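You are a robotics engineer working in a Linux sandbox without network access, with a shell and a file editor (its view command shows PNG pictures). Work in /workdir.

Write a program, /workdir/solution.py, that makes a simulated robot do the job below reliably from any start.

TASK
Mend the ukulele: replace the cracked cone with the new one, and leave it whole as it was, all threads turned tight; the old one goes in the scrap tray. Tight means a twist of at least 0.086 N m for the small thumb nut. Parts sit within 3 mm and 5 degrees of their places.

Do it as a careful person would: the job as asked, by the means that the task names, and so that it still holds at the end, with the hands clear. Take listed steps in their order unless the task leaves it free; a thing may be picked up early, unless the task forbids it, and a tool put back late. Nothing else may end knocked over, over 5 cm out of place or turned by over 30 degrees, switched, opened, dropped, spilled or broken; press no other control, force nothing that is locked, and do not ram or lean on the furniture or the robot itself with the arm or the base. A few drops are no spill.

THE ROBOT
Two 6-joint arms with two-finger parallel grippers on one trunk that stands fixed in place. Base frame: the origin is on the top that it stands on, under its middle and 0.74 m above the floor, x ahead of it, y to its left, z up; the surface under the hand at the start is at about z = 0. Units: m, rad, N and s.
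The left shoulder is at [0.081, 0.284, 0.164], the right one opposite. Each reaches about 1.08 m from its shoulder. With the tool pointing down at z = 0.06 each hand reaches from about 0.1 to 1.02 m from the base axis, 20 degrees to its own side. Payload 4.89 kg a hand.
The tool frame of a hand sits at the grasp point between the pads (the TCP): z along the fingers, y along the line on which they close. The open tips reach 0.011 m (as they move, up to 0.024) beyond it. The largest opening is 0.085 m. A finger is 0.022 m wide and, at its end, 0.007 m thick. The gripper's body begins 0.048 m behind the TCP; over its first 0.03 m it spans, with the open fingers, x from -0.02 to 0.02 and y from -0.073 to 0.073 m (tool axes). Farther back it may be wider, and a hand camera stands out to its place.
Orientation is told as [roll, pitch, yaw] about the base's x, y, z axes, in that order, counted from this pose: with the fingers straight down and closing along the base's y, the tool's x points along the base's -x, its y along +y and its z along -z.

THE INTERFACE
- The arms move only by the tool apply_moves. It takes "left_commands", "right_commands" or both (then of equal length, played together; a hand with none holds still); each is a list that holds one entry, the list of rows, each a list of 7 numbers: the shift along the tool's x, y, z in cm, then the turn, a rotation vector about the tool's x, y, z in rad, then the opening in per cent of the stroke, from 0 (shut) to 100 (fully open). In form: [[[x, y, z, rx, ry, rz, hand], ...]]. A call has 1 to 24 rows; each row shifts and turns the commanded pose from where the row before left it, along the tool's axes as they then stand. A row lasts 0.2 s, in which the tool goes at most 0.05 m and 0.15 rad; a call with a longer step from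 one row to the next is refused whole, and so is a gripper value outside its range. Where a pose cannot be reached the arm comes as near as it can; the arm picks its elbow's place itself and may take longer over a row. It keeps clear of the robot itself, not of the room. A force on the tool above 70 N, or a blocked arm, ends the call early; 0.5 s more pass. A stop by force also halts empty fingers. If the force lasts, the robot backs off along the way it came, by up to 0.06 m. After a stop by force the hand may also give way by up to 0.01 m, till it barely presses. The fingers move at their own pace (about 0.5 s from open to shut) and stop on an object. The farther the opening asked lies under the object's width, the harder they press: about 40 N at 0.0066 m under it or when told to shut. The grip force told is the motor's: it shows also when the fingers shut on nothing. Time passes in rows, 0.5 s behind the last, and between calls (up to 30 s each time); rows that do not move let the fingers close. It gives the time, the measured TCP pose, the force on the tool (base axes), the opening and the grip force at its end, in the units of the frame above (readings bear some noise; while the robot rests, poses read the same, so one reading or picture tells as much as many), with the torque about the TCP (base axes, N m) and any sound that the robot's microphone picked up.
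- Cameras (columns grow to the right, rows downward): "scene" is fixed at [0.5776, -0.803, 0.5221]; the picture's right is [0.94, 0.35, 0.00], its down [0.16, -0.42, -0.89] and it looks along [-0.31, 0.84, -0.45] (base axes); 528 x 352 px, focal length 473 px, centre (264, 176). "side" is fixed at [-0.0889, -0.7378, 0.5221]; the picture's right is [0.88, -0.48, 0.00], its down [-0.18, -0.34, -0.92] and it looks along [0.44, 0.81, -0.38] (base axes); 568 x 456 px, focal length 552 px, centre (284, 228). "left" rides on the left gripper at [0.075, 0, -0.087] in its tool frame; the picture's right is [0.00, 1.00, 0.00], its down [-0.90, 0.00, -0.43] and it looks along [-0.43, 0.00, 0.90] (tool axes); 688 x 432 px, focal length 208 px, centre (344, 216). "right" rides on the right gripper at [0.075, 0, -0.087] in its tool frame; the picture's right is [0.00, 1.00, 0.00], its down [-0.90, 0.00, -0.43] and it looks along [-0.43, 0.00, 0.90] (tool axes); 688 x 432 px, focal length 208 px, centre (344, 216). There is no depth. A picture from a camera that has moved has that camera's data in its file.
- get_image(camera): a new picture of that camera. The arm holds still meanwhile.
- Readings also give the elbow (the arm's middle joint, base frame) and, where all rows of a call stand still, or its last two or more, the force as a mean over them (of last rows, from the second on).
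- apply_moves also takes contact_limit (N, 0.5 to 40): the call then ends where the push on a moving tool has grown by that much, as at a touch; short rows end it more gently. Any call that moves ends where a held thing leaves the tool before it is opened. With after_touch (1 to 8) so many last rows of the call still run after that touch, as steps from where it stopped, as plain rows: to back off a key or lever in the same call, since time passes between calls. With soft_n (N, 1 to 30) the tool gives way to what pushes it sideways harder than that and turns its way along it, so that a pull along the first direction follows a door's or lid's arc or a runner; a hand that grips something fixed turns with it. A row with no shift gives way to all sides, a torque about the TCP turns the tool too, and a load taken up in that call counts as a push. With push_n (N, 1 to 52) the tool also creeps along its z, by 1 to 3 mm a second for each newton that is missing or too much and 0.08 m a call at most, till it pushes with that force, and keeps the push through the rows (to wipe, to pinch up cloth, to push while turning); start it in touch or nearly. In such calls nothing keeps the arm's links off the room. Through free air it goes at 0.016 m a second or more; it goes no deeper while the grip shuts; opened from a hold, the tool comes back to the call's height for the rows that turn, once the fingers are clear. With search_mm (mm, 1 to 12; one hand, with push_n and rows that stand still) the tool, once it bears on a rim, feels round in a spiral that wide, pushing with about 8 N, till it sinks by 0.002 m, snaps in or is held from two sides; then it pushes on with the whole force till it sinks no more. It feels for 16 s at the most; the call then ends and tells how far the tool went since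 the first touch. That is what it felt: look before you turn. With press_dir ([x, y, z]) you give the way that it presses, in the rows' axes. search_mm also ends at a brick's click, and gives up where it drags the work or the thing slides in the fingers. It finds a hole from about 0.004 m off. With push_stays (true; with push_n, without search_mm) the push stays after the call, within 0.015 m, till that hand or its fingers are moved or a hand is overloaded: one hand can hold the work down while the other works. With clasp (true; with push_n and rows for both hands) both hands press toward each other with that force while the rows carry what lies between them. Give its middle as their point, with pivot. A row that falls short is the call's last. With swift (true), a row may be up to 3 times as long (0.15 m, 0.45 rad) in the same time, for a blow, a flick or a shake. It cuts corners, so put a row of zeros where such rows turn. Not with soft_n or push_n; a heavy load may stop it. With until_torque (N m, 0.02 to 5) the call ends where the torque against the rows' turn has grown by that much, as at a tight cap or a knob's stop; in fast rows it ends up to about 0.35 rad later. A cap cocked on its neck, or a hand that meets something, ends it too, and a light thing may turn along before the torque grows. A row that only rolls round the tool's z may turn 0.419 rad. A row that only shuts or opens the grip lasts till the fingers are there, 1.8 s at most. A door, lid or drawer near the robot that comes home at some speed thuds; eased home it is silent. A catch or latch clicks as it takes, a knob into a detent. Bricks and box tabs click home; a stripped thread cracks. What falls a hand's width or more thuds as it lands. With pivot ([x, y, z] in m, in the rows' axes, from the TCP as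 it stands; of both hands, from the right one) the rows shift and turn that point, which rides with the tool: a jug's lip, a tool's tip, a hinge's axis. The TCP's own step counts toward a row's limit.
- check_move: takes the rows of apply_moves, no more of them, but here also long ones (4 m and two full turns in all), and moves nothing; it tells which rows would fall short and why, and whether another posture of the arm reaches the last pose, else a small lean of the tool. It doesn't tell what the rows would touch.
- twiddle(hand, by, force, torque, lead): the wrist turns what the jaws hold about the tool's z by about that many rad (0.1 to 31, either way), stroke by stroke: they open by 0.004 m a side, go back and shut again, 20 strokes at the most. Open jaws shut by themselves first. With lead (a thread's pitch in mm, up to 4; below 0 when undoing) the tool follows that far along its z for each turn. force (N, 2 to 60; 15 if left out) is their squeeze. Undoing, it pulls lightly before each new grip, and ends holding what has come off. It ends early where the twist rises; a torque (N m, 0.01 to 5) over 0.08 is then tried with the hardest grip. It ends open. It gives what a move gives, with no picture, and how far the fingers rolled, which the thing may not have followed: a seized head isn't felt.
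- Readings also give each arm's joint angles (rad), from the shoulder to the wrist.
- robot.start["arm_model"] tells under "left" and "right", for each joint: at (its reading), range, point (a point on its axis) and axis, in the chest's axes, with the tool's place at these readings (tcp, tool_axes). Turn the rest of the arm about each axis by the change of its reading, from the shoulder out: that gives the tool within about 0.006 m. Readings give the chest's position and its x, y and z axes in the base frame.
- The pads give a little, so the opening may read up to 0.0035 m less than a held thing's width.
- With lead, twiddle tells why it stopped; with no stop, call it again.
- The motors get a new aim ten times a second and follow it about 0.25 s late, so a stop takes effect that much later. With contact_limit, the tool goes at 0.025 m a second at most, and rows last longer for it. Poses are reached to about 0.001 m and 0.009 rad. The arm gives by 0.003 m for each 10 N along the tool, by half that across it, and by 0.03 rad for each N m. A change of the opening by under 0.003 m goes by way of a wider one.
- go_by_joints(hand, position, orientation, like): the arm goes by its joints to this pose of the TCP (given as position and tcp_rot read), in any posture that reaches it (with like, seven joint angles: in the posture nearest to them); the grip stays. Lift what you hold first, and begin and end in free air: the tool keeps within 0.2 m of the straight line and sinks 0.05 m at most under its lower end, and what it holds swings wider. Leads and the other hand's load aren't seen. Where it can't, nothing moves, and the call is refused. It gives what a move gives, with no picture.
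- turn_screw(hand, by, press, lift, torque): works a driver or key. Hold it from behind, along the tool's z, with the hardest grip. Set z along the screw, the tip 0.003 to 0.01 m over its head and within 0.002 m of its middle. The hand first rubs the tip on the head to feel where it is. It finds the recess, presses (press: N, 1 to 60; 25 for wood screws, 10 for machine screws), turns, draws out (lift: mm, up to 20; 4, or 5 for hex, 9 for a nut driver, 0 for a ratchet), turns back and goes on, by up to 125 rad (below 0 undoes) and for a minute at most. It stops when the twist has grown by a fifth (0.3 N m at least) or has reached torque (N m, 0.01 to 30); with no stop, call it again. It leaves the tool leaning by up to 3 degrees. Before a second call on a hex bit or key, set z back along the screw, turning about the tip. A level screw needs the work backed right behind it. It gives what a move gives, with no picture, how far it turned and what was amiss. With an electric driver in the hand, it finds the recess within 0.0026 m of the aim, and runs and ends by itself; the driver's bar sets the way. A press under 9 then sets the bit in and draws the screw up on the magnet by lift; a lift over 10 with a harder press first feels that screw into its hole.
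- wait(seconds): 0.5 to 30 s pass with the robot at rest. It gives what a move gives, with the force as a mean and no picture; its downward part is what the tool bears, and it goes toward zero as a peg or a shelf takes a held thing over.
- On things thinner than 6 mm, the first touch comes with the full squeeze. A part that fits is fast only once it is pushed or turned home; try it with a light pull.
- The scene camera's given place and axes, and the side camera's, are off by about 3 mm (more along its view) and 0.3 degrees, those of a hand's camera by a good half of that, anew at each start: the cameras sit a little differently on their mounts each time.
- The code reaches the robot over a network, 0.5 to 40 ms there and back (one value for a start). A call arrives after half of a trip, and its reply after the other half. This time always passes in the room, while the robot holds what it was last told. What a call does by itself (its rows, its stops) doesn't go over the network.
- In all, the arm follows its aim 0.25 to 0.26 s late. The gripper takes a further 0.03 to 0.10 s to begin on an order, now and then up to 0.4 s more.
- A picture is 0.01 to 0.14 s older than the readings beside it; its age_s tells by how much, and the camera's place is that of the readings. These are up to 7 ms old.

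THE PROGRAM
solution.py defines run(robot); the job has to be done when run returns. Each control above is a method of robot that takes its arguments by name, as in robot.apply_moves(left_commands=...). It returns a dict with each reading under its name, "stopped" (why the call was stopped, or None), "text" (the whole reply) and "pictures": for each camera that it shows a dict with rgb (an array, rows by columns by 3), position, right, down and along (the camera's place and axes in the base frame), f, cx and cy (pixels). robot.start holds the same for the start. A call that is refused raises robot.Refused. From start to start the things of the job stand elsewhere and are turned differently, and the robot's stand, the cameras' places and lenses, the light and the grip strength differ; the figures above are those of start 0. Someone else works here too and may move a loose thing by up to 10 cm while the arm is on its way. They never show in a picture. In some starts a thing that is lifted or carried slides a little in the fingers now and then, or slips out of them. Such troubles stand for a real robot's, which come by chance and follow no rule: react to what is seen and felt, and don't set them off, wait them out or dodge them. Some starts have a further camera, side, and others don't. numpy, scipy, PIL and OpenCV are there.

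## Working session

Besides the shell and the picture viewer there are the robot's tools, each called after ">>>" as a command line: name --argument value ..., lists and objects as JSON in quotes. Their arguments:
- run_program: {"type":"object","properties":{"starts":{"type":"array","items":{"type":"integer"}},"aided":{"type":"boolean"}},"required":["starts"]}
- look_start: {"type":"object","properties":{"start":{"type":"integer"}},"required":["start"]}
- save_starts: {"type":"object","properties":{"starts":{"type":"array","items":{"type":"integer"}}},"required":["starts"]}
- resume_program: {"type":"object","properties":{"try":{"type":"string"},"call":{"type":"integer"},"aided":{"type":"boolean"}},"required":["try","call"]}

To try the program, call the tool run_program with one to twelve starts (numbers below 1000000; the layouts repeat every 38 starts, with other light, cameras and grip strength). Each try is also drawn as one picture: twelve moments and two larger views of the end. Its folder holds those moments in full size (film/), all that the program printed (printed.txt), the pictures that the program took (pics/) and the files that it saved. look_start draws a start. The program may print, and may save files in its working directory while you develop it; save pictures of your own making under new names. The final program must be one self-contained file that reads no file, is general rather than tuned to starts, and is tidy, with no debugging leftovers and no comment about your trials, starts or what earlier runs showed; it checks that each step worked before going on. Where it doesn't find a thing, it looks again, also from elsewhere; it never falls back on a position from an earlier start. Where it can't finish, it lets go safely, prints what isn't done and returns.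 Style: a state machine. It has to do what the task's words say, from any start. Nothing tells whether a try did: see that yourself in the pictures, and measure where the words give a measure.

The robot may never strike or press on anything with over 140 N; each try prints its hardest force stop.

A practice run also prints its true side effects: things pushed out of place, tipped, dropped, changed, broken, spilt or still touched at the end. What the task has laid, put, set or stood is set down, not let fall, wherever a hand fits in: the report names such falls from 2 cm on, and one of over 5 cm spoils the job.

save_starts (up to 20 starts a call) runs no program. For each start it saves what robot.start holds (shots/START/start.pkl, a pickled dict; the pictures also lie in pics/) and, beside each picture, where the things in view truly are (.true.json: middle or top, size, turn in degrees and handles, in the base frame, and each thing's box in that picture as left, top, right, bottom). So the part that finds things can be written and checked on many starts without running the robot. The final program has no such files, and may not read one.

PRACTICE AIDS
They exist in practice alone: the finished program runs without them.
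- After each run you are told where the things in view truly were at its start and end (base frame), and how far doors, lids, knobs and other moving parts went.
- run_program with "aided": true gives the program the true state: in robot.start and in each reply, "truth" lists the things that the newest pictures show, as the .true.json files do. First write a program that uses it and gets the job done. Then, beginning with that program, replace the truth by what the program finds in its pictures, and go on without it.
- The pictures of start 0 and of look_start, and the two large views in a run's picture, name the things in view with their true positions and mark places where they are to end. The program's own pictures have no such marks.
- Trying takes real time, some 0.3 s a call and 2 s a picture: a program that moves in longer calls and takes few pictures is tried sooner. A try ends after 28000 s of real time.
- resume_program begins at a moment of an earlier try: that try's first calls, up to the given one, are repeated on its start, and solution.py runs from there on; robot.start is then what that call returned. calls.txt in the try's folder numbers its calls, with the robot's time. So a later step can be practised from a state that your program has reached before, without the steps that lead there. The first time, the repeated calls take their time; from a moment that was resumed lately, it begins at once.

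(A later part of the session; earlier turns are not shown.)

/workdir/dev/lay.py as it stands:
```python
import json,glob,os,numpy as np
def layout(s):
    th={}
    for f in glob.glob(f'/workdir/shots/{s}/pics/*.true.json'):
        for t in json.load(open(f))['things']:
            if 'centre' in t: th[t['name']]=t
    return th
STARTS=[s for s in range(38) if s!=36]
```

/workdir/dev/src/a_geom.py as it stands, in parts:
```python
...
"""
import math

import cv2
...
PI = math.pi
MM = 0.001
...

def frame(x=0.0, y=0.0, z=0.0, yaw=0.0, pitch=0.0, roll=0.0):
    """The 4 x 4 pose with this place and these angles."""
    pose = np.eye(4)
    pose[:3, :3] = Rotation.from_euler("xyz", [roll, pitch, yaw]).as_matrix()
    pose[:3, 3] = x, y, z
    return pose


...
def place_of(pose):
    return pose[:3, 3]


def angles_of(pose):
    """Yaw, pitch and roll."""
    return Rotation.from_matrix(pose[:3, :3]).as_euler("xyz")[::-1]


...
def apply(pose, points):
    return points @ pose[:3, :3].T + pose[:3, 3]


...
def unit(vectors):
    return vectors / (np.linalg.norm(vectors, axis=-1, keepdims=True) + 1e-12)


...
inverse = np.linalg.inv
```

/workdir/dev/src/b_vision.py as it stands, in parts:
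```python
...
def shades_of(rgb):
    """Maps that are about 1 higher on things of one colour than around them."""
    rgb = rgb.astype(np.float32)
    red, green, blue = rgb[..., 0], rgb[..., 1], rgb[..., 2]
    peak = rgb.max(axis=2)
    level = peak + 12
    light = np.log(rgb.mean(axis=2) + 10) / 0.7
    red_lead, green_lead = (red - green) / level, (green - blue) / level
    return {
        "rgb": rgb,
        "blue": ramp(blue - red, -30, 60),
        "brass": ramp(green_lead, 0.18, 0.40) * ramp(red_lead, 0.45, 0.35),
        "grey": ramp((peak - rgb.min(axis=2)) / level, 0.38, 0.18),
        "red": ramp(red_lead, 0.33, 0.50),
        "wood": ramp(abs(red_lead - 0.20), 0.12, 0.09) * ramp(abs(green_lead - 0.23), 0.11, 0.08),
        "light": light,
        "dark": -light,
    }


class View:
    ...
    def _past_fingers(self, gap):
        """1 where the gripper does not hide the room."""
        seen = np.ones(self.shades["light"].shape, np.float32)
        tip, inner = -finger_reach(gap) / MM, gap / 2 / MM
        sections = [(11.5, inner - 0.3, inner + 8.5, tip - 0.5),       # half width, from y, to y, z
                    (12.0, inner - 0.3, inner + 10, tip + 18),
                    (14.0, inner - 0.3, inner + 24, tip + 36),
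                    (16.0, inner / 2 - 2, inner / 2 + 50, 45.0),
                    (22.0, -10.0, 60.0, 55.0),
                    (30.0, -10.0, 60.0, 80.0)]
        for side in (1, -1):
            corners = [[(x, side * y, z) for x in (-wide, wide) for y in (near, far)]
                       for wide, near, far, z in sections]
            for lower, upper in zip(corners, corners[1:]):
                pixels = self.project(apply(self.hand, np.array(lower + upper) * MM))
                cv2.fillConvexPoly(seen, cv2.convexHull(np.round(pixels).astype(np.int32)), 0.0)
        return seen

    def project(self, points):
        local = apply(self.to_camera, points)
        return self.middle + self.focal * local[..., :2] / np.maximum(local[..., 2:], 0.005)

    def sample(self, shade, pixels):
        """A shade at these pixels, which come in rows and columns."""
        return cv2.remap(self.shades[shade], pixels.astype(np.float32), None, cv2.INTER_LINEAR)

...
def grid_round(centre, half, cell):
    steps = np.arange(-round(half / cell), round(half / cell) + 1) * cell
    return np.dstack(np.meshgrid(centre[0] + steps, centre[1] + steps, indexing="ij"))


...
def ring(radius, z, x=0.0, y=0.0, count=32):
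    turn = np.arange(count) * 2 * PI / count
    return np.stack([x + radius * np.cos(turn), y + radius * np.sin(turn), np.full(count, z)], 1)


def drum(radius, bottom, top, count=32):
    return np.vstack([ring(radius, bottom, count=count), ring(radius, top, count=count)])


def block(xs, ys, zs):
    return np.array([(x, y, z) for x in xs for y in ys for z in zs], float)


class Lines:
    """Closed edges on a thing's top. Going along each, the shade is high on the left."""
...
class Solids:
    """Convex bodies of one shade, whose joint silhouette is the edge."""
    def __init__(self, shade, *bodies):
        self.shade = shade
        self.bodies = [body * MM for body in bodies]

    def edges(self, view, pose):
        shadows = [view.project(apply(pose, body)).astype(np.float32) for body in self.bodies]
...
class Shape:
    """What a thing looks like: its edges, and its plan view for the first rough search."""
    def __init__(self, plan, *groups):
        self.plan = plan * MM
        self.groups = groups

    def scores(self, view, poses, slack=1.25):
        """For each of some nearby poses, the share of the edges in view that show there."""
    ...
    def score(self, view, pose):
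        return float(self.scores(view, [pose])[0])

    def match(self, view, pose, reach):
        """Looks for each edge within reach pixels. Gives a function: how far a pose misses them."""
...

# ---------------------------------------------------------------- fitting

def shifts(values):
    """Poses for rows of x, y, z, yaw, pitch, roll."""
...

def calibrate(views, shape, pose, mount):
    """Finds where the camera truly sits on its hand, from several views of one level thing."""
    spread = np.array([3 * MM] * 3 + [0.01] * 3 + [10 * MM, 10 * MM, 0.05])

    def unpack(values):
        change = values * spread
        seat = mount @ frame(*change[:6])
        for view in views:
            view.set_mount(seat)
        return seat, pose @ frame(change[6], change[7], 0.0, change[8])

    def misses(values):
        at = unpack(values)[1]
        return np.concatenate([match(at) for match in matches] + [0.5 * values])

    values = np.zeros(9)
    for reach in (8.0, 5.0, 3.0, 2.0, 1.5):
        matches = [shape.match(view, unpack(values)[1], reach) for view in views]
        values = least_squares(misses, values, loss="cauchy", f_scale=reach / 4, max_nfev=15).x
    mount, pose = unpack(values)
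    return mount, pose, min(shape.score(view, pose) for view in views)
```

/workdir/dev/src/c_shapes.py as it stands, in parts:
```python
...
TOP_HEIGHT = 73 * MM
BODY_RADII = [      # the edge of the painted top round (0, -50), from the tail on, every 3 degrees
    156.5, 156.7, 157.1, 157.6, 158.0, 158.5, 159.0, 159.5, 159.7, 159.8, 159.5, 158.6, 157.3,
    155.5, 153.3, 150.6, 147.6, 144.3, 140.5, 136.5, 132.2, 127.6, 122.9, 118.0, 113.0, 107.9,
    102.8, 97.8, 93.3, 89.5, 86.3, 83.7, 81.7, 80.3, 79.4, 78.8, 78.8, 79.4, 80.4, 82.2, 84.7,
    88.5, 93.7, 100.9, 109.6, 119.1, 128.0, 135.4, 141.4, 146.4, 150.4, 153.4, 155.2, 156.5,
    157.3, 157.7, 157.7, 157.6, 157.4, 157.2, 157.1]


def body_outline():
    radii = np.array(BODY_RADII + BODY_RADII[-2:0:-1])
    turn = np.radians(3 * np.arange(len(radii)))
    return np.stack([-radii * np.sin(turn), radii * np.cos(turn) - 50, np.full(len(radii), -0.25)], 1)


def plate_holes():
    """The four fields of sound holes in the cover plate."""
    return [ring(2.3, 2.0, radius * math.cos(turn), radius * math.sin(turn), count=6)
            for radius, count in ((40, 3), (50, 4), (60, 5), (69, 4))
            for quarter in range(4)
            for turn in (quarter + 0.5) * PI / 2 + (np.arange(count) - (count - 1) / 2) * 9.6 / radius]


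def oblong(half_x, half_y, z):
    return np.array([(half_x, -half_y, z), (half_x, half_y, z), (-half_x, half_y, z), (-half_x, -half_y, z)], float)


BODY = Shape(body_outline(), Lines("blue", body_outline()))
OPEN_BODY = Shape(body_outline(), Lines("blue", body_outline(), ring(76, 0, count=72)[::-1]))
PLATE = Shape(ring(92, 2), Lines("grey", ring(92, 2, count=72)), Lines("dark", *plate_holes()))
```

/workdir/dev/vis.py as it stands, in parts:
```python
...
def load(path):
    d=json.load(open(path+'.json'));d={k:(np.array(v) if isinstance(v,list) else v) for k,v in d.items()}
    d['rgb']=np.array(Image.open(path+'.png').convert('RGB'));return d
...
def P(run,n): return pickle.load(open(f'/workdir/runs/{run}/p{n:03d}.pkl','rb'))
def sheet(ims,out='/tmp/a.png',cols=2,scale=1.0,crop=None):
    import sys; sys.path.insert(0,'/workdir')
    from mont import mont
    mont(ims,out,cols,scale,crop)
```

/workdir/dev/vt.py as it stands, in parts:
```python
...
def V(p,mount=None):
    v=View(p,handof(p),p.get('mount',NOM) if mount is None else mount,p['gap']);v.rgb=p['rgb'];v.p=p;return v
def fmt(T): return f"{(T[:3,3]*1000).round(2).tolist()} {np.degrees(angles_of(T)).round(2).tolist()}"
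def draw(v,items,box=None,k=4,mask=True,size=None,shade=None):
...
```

View /tmp/a.png

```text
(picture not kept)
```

```bash
cd /workdir; ls dev/src; python - <<'EOF'
import pickle,numpy as np
s=pickle.load(open('shots/3/start.pkl','rb'))
print([k for k in s]);m=s['arm_model'];print(type(m),m.keys());print(m['left'] if not isinstance(m['left'],dict) else {k:(v if k!='joints' else v[:2]) for k,v in m['left'].items()})
print({k:(v if k!='rgb' else v.shape) for k,v in s['pictures']['left'].items()})
import sys;sys.path.insert(0,'dev');import lay
L=lay.layout(3);print({k:(v['size'],v['yaw']) for k,v in L.items()})
EOF
grep -h -E "twiddle|rolled|search|went since" runs/007_start0/log.txt | cut -c1-400 | head -12
```

```text
a_geom.py
b_vision.py
c_shapes.py
['stopped', 'text', 'clock', 'left_position', 'left_tcp_rot', 'left_wrist_force', 'left_wrist_torque', 'left_finger_gap', 'left_grip_force', 'left_joint angles', 'left_elbow', 'right_position', 'right_tcp_rot', 'right_wrist_force', 'right_wrist_torque', 'right_finger_gap', 'right_grip_force', 'right_joint angles', 'right_elbow', 'chest position', 'chest axes', 'pictures', 'arm_model']
<class 'dict'> dict_keys(['left', 'right'])
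{'at': [0.08709, -0.07941, 0.0, 1.71967, 1.64026, 1.57062, 0.08709], 'range': [[-2.96706, 2.96706], [-1.65806, 1.95477], [0.0, 0.0], [0.03491, 2.86234], [-1.15192, 4.76475], [-2.96706, 2.96706], [-3.05433, 3.05433]], 'point': [[0.06, 0.42, 0.0], [0.048, 0.2825, 0.0], [0.048, 0.2825, 0.0], [0.0258, 0.416, 0.4237], [0.4154, 0.3819, 0.3965], [0.4043, 0.2554, 0.3965], [0.5039, 0.2467, 0.2965]], 'axis': [[0.0, 0.0, -1.0], [0.0871, 0.9962, 0.0], [0.0, 0.0, 0.0], [0.0871, 0.9962, 0.0], [-0.0871, -0.9962, 0.0], [0.9962, -0.0871, 0.0], [0.0, 0.0001, 1.0]], 'slides': [False, False, False, False, False, False, False], 'tcp': [0.5039, 0.2467, 0.1544], 'tool_axes': [[-1.0, 0.0, 0.0], [0.0, 1.0, -0.0001], [0.0, -0.0001, -1.0]]}
{'position': array([0.4285, 0.2466, 0.4051]), 'right': array([1.2e-03, 1.0e+00, 1.0e-04]), 'down': array([ 0.9025, -0.0012,  0.4307]), 'along': array([ 4.307e-01, -4.000e-04, -9.025e-01]), 'f': 207.7, 'cx': 344.0, 'cy': 216.0, 'age_s': 0.048, 'rgb': (432, 688, 3)}
{'new cone': ([0.148, 0.148, 0.027], 78.0), 'biscuit bridge': ([0.04, 0.04, 0.022], -90.0), 'cover plate': ([0.184, 0.181, 0.026], -90.0), 'tailpiece': ([0.051, 0.034, 0.012], -90.0), 'small thumb nut': ([0.018, 0.018, 0.015], -90.0), 'cracked cone': ([0.148, 0.148, 0.027], -90.0), 'scrap tray': ([0.18, 0.18, 0.035], -96.0), 'leaflet': ([0.42, 0.193, 0.265], -93.0), 'resonator ukulele': ([0.616, 0.234, 0.077], -90.0)}
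[631.8] search l p=[305.9, -17.3, 115.1] e=[0.0, 0.002, -0.002] F=[-0.5, 0.1, 1.7] T=[-0.14, -0.07, -0.02] gap=0.0161 gf=39.5 stopped in row 2 (left hand): it sank and bears again, or is held from two sides {'the left tool went since the first touch': [-0.0018, 0.001, -0.0001]}
[642.1] search l p=[307.1, -18.4, 115.1] e=[0.002, 0.002, -0.002] F=[-0.8, 0.1, 1.6] T=[-0.1, 0.03, -0.04] gap=0.0161 gf=39.5 stopped in row 2 (left hand): it sank and bears again, or is held from two sides {'the left tool went since the first touch': [-0.0017, 0.001, -0.0104]}
[655.9] search l p=[306.4, -18.2, 114.5] e=[0.002, 0.0, -0.007] F=[-0.0, -0.8, 1.1] T=[-0.08, 0.04, 0.02] gap=0.0161 gf=40.2 stopped in row 2 (left hand): it sank and bears again, or is held from two sides {'the left tool went since the first touch': [-0.0007, -0.0009, -0.0106]}
[670.9] search l p=[305.7, -17.8, 114.6] e=[0.007, -0.004, 0.009] F=[0.6, 0.4, 2.1] T=[-0.07, -0.11, -0.01] gap=0.0161 gf=39.6 stopped in row 2 (left hand): it sank and bears again, or is held from two sides {'the left tool went since the first touch': [0.0009, 0.0001, -0.0083]}
[681.2] search l p=[305.6, -18.9, 114.4] e=[0.005, -0.007, -0.002] F=[0.0, 0.1, 1.9] T=[0.09, 0.19, -0.03] gap=0.0161 gf=39.9 stopped in row 2 (left hand): it sank and bears again, or is held from two sides {'the left tool went since the first touch': [-0.0022, 0.0026, -0.0103]}
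[694.2] search l p=[306.2, -19.0, 114.1] e=[0.004, -0.005, -0.003] F=[-0.2, 0.1, 1.7] T=[0.0, 0.07, -0.05] gap=0.0161 gf=39.9 stopped in row 2 (left hand): it sank and bears again, or is held from two sides {'the left tool went since the first touch': [-0.0025, -0.001, -0.0106]}
[746.2] search l p=[300.7, 49.6, 98.5] e=[-1.574, 0.0, 0.0] F=[0.4, 0.7, 3.6] T=[-0.07, 0.01, 0.01] gap=0.0338 gf=39.3  {'the left tool went since the first touch': [-0.0051, 0.0003, -0.0001]}
[765.0] search l p=[301.9, 48.9, 98.8] e=[-1.562, 0.009, -0.002] F=[-0.3, 0.1, 3.8] T=[0.0, 0.0, 0.01] gap=0.0338 gf=39.8 stopped in row 2 (left hand): it sank and bears again, or is held from two sides {'the left tool went since the first touch': [-0.005, -0.0013, -0.0098]}
[783.6] search l p=[301.9, 50.5, 98.8] e=[-1.557, 0.007, 0.0] F=[-0.3, -0.2, 3.8] T=[-0.03, 0.0, 0.0] gap=0.0338 gf=40.1 stopped in row 2 (left hand): it sank and bears again, or is held from two sides {'the left tool went since the first touch': [-0.0053, -0.0006, -0.0098]}
[796.8] search l p=[302.0, 49.5, 98.6] e=[-1.569, 0.004, -0.002] F=[-0.9, 0.4, 2.8] T=[-0.02, -0.01, 0.01] gap=0.0338 gf=40.4 stopped in row 2 (left hand): it sank and bears again, or is held from two sides {'the left tool went since the first touch': [-0.002, -0.0005, -0.0098]}
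[833.9] search l p=[245.8, -69.7, 103.8] e=[-0.002, 0.0, -0.011] F=[0.0, 0.4, 4.1] T=[-0.03, 0.01, 0.0] gap=0.018 gf=39.9 stopped in row 2 (left hand): it sank and bears again, or is held from two sides {'the left tool went since the first touch': [0.0035, 0.0008, -0.005]}
[848.1] search l p=[238.7, -71.4, 105.8] e=[-0.002, -0.009, -0.002] F=[0.1, 0.5, 4.4] T=[-0.01, -0.01, -0.01] gap=0.018 gf=39.9 stopped in row 2 (left hand): it sank and bears again, or is held from two sides {'the left tool went since the first touch': [-0.0018, -0.0025, -0.0029]}
```

```bash
cd /workdir; python - <<'EOF'
s=open('dev/src/c_shapes.py').read()
a=s.index("BODY_RADII = [");b=s.index("def body_outline")
s=s[:a]+'''BODY_RADII = [      # the edge of the painted top round (0, -50), from the tail on, every 3 degrees
    156.9, 157.0, 157.2, 157.6, 158.1, 158.6, 159.1, 159.6, 159.8, 159.9, 159.5, 158.7, 157.4,
    155.5, 153.3, 150.7, 147.7, 144.3, 140.6, 136.6, 132.3, 127.8, 123.0, 118.1, 113.1, 108.0,
    102.9, 97.9, 93.4, 89.5, 86.3, 83.7, 81.7, 80.3, 79.4, 79.0, 79.0, 79.5, 80.6, 82.4, 84.8,
    88.6, 93.9, 101.1, 110.0, 119.4, 128.2, 135.5, 141.4, 146.4, 150.4, 153.2, 155.2, 156.4,
    157.3, 157.6, 157.6, 157.5, 157.3, 157.1, 157.0]


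'''+s[b:]
a=s.index("BODY = Shape")
s=s[:a]+'''BODY = Shape(body_outline(), Lines("blue", body_outline()))
OPEN_BODY = Shape(body_outline(), Lines("blue", body_outline(), ring(76, 0, count=72)[::-1]))
PLATE = Shape(ring(92, 2), Lines("grey", ring(92, 2, count=72)), Lines("dark", *plate_holes()))
NUT = Shape(ring(9, 10), Solids("brass", drum(8.7, 6, 14.8), drum(5.8, 0, 6)),
            Lines("dark", ring(2.3, 14.8, count=24)))
TAILPIECE = Shape(oblong(17, 25, 4),
                  Solids("brass", block((-17, 17), (-25, 25), (0, 3)), block((-17, 17), (-25, -18), (0, 11.4))))
BISCUIT = Shape(ring(20, 12), Solids("dark", drum(20, 6, 13.5)),
                Solids("light", block((-17.8, 17.8), (-2, 2), (13.5, 21.5))))
NEW_CONE = Shape(ring(74, 2), Solids("grey", np.vstack([drum(74, 0, 1.9, count=64), ring(20, 27)])))
TRAY = Shape(oblong(90, 90, 25), Solids("red", block((-89, 89), (-89, 89), (0, 35))))


class RidgedCone(Shape):
    """The old cone has the colour of the table, so it is told by the run of its ridges."""

    def __init__(self):
        loops = [ring(radius, (74 - radius) * 0.39, count=48) for radius in np.arange(26, 73, 3.3)]
        super().__init__(ring(74, 2), Lines("light", *loops, ring(10.5, 27), ring(20, 27)))

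    def scores(self, view, poses, slack=None):
        poses = np.asarray(poses)
        lines = self.groups[0]
        turned = poses[:, :3, :3].transpose(0, 2, 1)
        pixels = view.project(lines.points @ turned + poses[:, None, :3, 3])
        ahead = view.project((lines.points + 0.1 * MM * lines.tangents) @ turned + poses[:, None, :3, 3])
        along = unit(ahead - pixels)
        grain = view.sample("grain", pixels)
        agree = (grain[..., 0] * (along[..., 1] ** 2 - along[..., 0] ** 2)
                 - grain[..., 1] * 2 * along[..., 0] * along[..., 1])
        seen = view.sample("seen", pixels)
        return (seen * agree).sum(1) / np.maximum(seen.sum(1), seen.shape[1] * 0.6)

    def fit(self, views, pose, spread, pivot=None):
        for share in (0.6, 0.3, 0.12):
            pose = self.scan(views, pose, np.array(spread) * share, pivot, counts=5)
        return pose, float(np.mean([self.score(view, pose) for view in views]))

    def spots(self, view, centre, half, level, yaws, count):
        places = grid_round(centre, half, 12 * MM).reshape(-1, 2)
        poses = np.tile(frame(z=level), (len(places), 1, 1))
        poses[:, :2, 3] = places
        scores = np.concatenate([self.scores(view, some) for some in np.array_split(poses, 16)])
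        best = []
        while len(best) < count and scores.max() > 0.25:
            best.append(poses[scores.argmax()])
            scores[np.linalg.norm(places - place_of(best[-1])[:2], axis=1) < 0.07] = 0
        return best


OLD_CONE = RidgedCone()
'''
open('dev/src/c_shapes.py','w').write(s)

s=open('dev/src/b_vision.py').read()
# move scan / fit into Shape
a=s.index("\n\n# ---------------------------------------------------------------- fitting");b=s.index("def calibrate")
s=s[:a]+'''
    def scan(self, views, pose, spread, pivot=None, counts=9):
        """The best pose on a grid of shifts and turns about the pivot, up to spread each way."""
        pivot = pose if pivot is None else pivot
        axes = [np.linspace(-1, 1, n) if s else [0.0] for s, n in zip(spread, np.broadcast_to(counts, 6))]
        shares = np.stack(np.meshgrid(*axes, indexing="ij"), axis=-1).reshape(-1, 6)
        poses = pivot @ frames(shares * spread) @ inverse(pivot) @ pose
        scores = sum(self.scores(view, poses, slack) for view in views for slack in (1.25, 2.5))
        return poses[np.argmax(scores - 0.01 * (shares ** 2).sum(1))]

    def fit(self, views, pose, spread, pivot=None):
        """Draws a nearly right pose onto the edges in the pictures. Gives the pose and its score."""
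        pivot = pose if pivot is None else pivot
        spread = np.array(spread, float)
        free = np.flatnonzero(spread)
        rest = inverse(pivot) @ pose

        def moved(values):
            change = np.zeros(6)
            change[free] = values * spread[free]
            return pivot @ frame(*change) @ rest

        def misses(values):
            at = moved(values)
            return np.concatenate([match(at) for match in matches] + [0.5 * values])

        values = np.zeros(len(free))
        for reach in (3.0, 2.0, 1.5):
            matches = [self.match(view, moved(values), reach) for view in views]
            values = least_squares(misses, values, loss="cauchy", f_scale=reach / 4, max_nfev=12).x
        pose = moved(values)
        return pose, float(np.mean([self.score(view, pose) for view in views]))

    def find_near(self, views, pose, spread, pivot=None, counts=9):
        return self.fit(views, self.scan(views, pose, spread, pivot, counts), spread, pivot)


'''+s[b:]
s=s.replace("""    return {
        "rgb": rgb,""","""    slope_u, slope_v = (cv2.Sobel(light, cv2.CV_32F, *way, scale=1 / 8) for way in ((1, 0), (0, 1)))
    uu, uv, vv = (cv2.GaussianBlur(product, (0, 0), 1.2)
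                  for product in (slope_u * slope_u, slope_u * slope_v, slope_v * slope_v))
    return {
        "rgb": rgb,
        "grain": np.dstack([uu - vv, 2 * uv]) / (uu + vv + 0.0008)[..., None],""")
s=s.replace('''    def project(self, points):''','''    def without(self, points):
        """The same view, with the part of it that these points cover counted as hidden."""
        view = copy.copy(self)
        view.shades = dict(self.shades, seen=self.shades["seen"].copy())
        view._hide(view.shades["seen"], points)
        return view

    def _hide(self, seen, points):
        cv2.fillConvexPoly(seen, cv2.convexHull(np.round(self.project(points)).astype(np.int32)), 0.0)

    def project(self, points):''')
s=s.replace('''                pixels = self.project(apply(self.hand, np.array(lower + upper) * MM))
                cv2.fillConvexPoly(seen, cv2.convexHull(np.round(pixels).astype(np.int32)), 0.0)
''','''                self._hide(seen, apply(self.hand, np.array(lower + upper) * MM))
''')
s=s.replace('''        self.bodies = [body * MM for body in bodies]
''','''        self.bodies = [body * MM for body in bodies]
        self.points = np.vstack(self.bodies)
''')
s=s.replace('''        self.groups = groups
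''','''        self.groups = groups
        self.points = np.vstack([group.points for group in groups])
''')
open('dev/src/b_vision.py','w').write(s)
s=open('dev/src/a_geom.py').read()
s=s.replace("import math\n","import copy\nimport enum\nimport math\n")
s=s.replace('''def frame(x=0.0, y=0.0, z=0.0, yaw=0.0, pitch=0.0, roll=0.0):
    """The 4 x 4 pose with this place and these angles."""
    pose = np.eye(4)
    pose[:3, :3] = Rotation.from_euler("xyz", [roll, pitch, yaw]).as_matrix()
    pose[:3, 3] = x, y, z
    return pose
''','''def frames(values):
    """The 4 x 4 poses for rows of x, y, z, yaw, pitch and roll."""
    poses = np.tile(np.eye(4), (len(values), 1, 1))
    poses[:, :3, :3] = Rotation.from_euler("xyz", values[:, :2:-1]).as_matrix()
    poses[:, :3, 3] = values[:, :3]
    return poses


def frame(x=0.0, y=0.0, z=0.0, yaw=0.0, pitch=0.0, roll=0.0):
    return frames(np.array([[x, y, z, yaw, pitch, roll]]))[0]
''')
open('dev/src/a_geom.py','w').write(s)
EOF
cat > /tmp/t3.py <<'EOF'
exec(open('/workdir/dev/vt.py').read())
import time
M,U=pickle.load(open('/tmp/m006.pkl','rb'))
def tr(p,name,near):
    c=[t for t in p['truth'] if t['name']==name and 'centre' in t]
    t=min(c,key=lambda t:np.linalg.norm(np.array(t['centre'][:2])-near[:2,3]));return np.array(t['centre']),t['yaw']
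ims=[]
for s in M:
    r=f'006_start{s}'
    for name,sh,ns,lvl,yaws in (('small thumb nut',NUT,(14,18,32),.073,[0]),('tailpiece',TAILPIECE,(18,32),.073,np.arange(24)*PI/12),('biscuit bridge',BISCUIT,(31,32),.073,[0]),('cracked cone',OLD_CONE,(33,34),.045,[0]),('cracked cone',OLD_CONE,(38,),.004,[0]),('cover plate',PLATE,(23,24),0,[0]),('scrap tray',TRAY,(37,38),0,np.arange(12)*PI/24)):
        for n in ns:
            p=P(r,n);v=V(p,M[s]);t=time.time();o=''
            for T in sh.spots(v,p['tcp'],.15,lvl,yaws,3):
                T,sc=sh.find_near([v],T,[.006,.006,0,0 if sh in(NUT,OLD_CONE) else .1,0,0]);c,y=tr(p,name,T)
                o+=f" [{((T[:2,3]-c[:2])*1000).round(1)} {np.degrees(angles_of(T)[0])-y-90:.1f} s{sc:.2f}]" if np.linalg.norm(T[:2,3]-c[:2])<.01 else f" (x {sc:.2f})"
            print(s,n,name[:9],o,f'{time.time()-t:.1f}s')
EOF
python /tmp/t3.py
```

```text
0 14 small thu  [[-0.2  0.1] 0.0 s0.85] [[-0.2  0.2] 0.0 s0.79] [[0.5 0.3] -1.0 s0.72] 0.1s
0 18 small thu  [[0.4 0.5] 0.0 s0.80] [[1.2 0.5] 0.0 s0.74] [[-0.5  0.5] 0.0 s0.92] 0.1s
0 32 small thu  [[0.2 1.1] 0.0 s0.84] [[ 0.7 -0.1] 0.0 s0.63] [[-0.6  0.9] 0.0 s0.65] 0.1s
0 18 tailpiece  [[-0.4  0. ] 0.7 s0.91] (x 0.26) (x 0.06) 0.2s
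0 32 tailpiece  (x 0.13) (x 0.13) (x 0.05) 0.2s
0 31 biscuit b  [[-0.2  0.1] 0.3 s0.86] (x 0.21) (x 0.22) 0.2s
0 32 biscuit b  (x 0.40) (x 0.14) (x 0.13) 0.2s
0 33 cracked c  [[-1.3  0.6] 0.0 s0.80] 0.2s
0 34 cracked c  [[-2.2  0.1] 0.0 s0.68] 0.2s
0 38 cracked c  [[-0.7 -0.2] 0.0 s0.79] (x 0.26) (x 0.26) 0.3s
0 23 cover pla  (x 0.11) (x 0.08) (x 0.05) 0.4s
0 24 cover pla  (x 0.07) (x 0.08) (x 0.11) 0.4s
0 37 scrap tra  (x 0.02) 0.1s
0 38 scrap tra  [[-0.1  0. ] 1.1 s0.78] (x 0.08) (x 0.12) 0.2s
1 14 small thu  [[-0.3  0.2] -8.0 s0.88] [[ 0.1 -0.2] 1.0 s0.82] [[1.2 0.3] -3.0 s0.83] 0.1s
1 18 small thu  [[ 0.3 -0.4] 1.0 s0.83] [[ 0.5 -0. ] -8.0 s0.78] [[0.1 0.2] -3.0 s0.94] 0.1s
1 32 small thu  [[0.2 0.8] -8.0 s0.83] [[ 0.5 -0.6] 1.0 s0.72] [[-0.8  0.6] -3.0 s0.62] 0.1s
1 18 tailpiece  [[ 0.1 -0.2] 0.7 s0.95] (x 0.29) (x 0.26) 0.2s
1 32 tailpiece  (x 0.17) (x 0.06) (x 0.07) 0.2s
1 31 biscuit b  [[-0.  -0.5] 0.3 s0.86] (x 0.21) (x 0.18) 0.2s
1 32 biscuit b  (x 0.44) (x 0.14) (x 0.22) 0.2s
1 33 cracked c  [[-1.8  0.5] -1.0 s0.76] 0.1s
1 34 cracked c  [[-1.3  1.3] -1.0 s0.64] 0.2s
1 38 cracked c  [[-1.4 -1.1] -1.0 s0.77] 0.1s
1 23 cover pla  [[ 1.4 -0.3] -0.2 s0.52] (x 0.05) (x 0.14) 0.4s
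1 24 cover pla  [[ 1.3 -0.3] -0.1 s0.48] (x 0.05) (x 0.20) 0.4s
1 37 scrap tra  (x 0.02) 0.1s
1 38 scrap tra  [[0.7 1.9] 90.4 s0.76] (x 0.10) (x 0.14) 0.2s
14 14 small thu  [[-0.3 -0. ] -7.0 s0.89] [[ 0.3 -0.4] -1.0 s0.81] [[0.9 0.8] -1.0 s0.78] 0.1s
14 18 small thu  [[ 0.4 -0.4] -1.0 s0.84] [[ 0. -0.] -7.0 s0.69] [[-0.4  0.7] -1.0 s0.99] 0.1s
14 32 small thu  [[-0.5  0.5] -7.0 s0.86] [[-0.  -0.3] -1.0 s0.72] [[-0.3  0.9] -1.0 s0.66] 0.1s
14 18 tailpiece  [[-0.1 -0.1] 0.8 s0.94] (x 0.30) (x 0.07) 0.2s
14 32 tailpiece  (x 0.11) (x 0.05) (x 0.13) 0.2s
14 31 biscuit b  [[ 0.7 -0.4] 0.4 s0.87] (x 0.25) (x 0.21) 0.2s
14 32 biscuit b  (x 0.35) (x 0.17) (x 0.26) 0.2s
14 33 cracked c  [[-0.7  0.9] 0.0 s0.82] 0.1s
14 34 cracked c  [[-1.4  1. ] 0.0 s0.71] 0.2s
14 38 cracked c  [[-1.4  0.4] -1.0 s0.83] 0.1s
14 23 cover pla  (x 0.18) (x 0.12) (x 0.09) 0.4s
14 24 cover pla  (x 0.11) (x 0.21) (x 0.08) 0.4s
14 37 scrap tra  (x 0.02) 0.1s
14 38 scrap tra  [[-0.2  0. ] 0.8 s0.68] (x 0.08) (x 0.13) 0.2s
```

```bash
cd /workdir; cat > /tmp/t4.py <<'EOF'
exec(open('/workdir/dev/vt.py').read())
M,U=pickle.load(open('/tmp/m006.pkl','rb'));ims=[]
for s in M:
    for n in (23,):
        p=P(f'006_start{s}',n);v=V(p,M[s]);t=[t for t in p['truth'] if t['name']=='cover plate'][0];print(t['centre'],t['yaw'],t['tilt'],t['foot_top_z'],[fmt(T) for T in PLATE.spots(v,p['tcp'],.15,0,[0],2)])
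        T=frame(*t['centre'][:2],0,np.radians(t['yaw']+90));T,sc=PLATE.fit([v],T,[.003,.003,.003,.05,.02,.02]);print(fmt(T),sc,[Shape(ring(9,0),g).score(v,T) for g in PLATE.groups])
        ims+=[draw(v,[(PLATE,T)],size=460)]
sheet(ims,cols=3)
EOF
python /tmp/t4.py
```

```text
[0.133, -0.064, 0.053] -83.0 27 [-0.012, 0.117] ['[168.0, -83.7, 0.0] [0.0, 0.0, 0.0]', '[160.0, 8.3, 0.0] [0.0, 0.0, 0.0]']
[132.61, -65.89, 4.74] [4.65, 0.51, 0.43] 0.14810147881507874 [0.0227458905428648, 0.2734570801258087]
[0.154, -0.025, 0.018] -87.0 3 [0.0, 0.035] ['[159.1, -27.3, 0.0] [0.0, 0.0, 0.0]', '[79.1, 20.7, 0.0] [0.0, 0.0, 0.0]']
[155.09, -25.38, 4.25] [2.81, -3.19, -0.21] 0.9334865212440491 [0.8669730424880981, 1.0]
[0.148, -0.058, 0.057] -85.0 31 [-0.013, 0.128] ['[156.1, -47.8, 0.0] [0.0, 0.0, 0.0]', '[236.1, -103.8, 0.0] [0.0, 0.0, 0.0]']
[147.97, -59.22, -2.19] [6.6, -7.62, 0.38] 0.11511430889368057 [0.05812140181660652, 0.17210721969604492]
```

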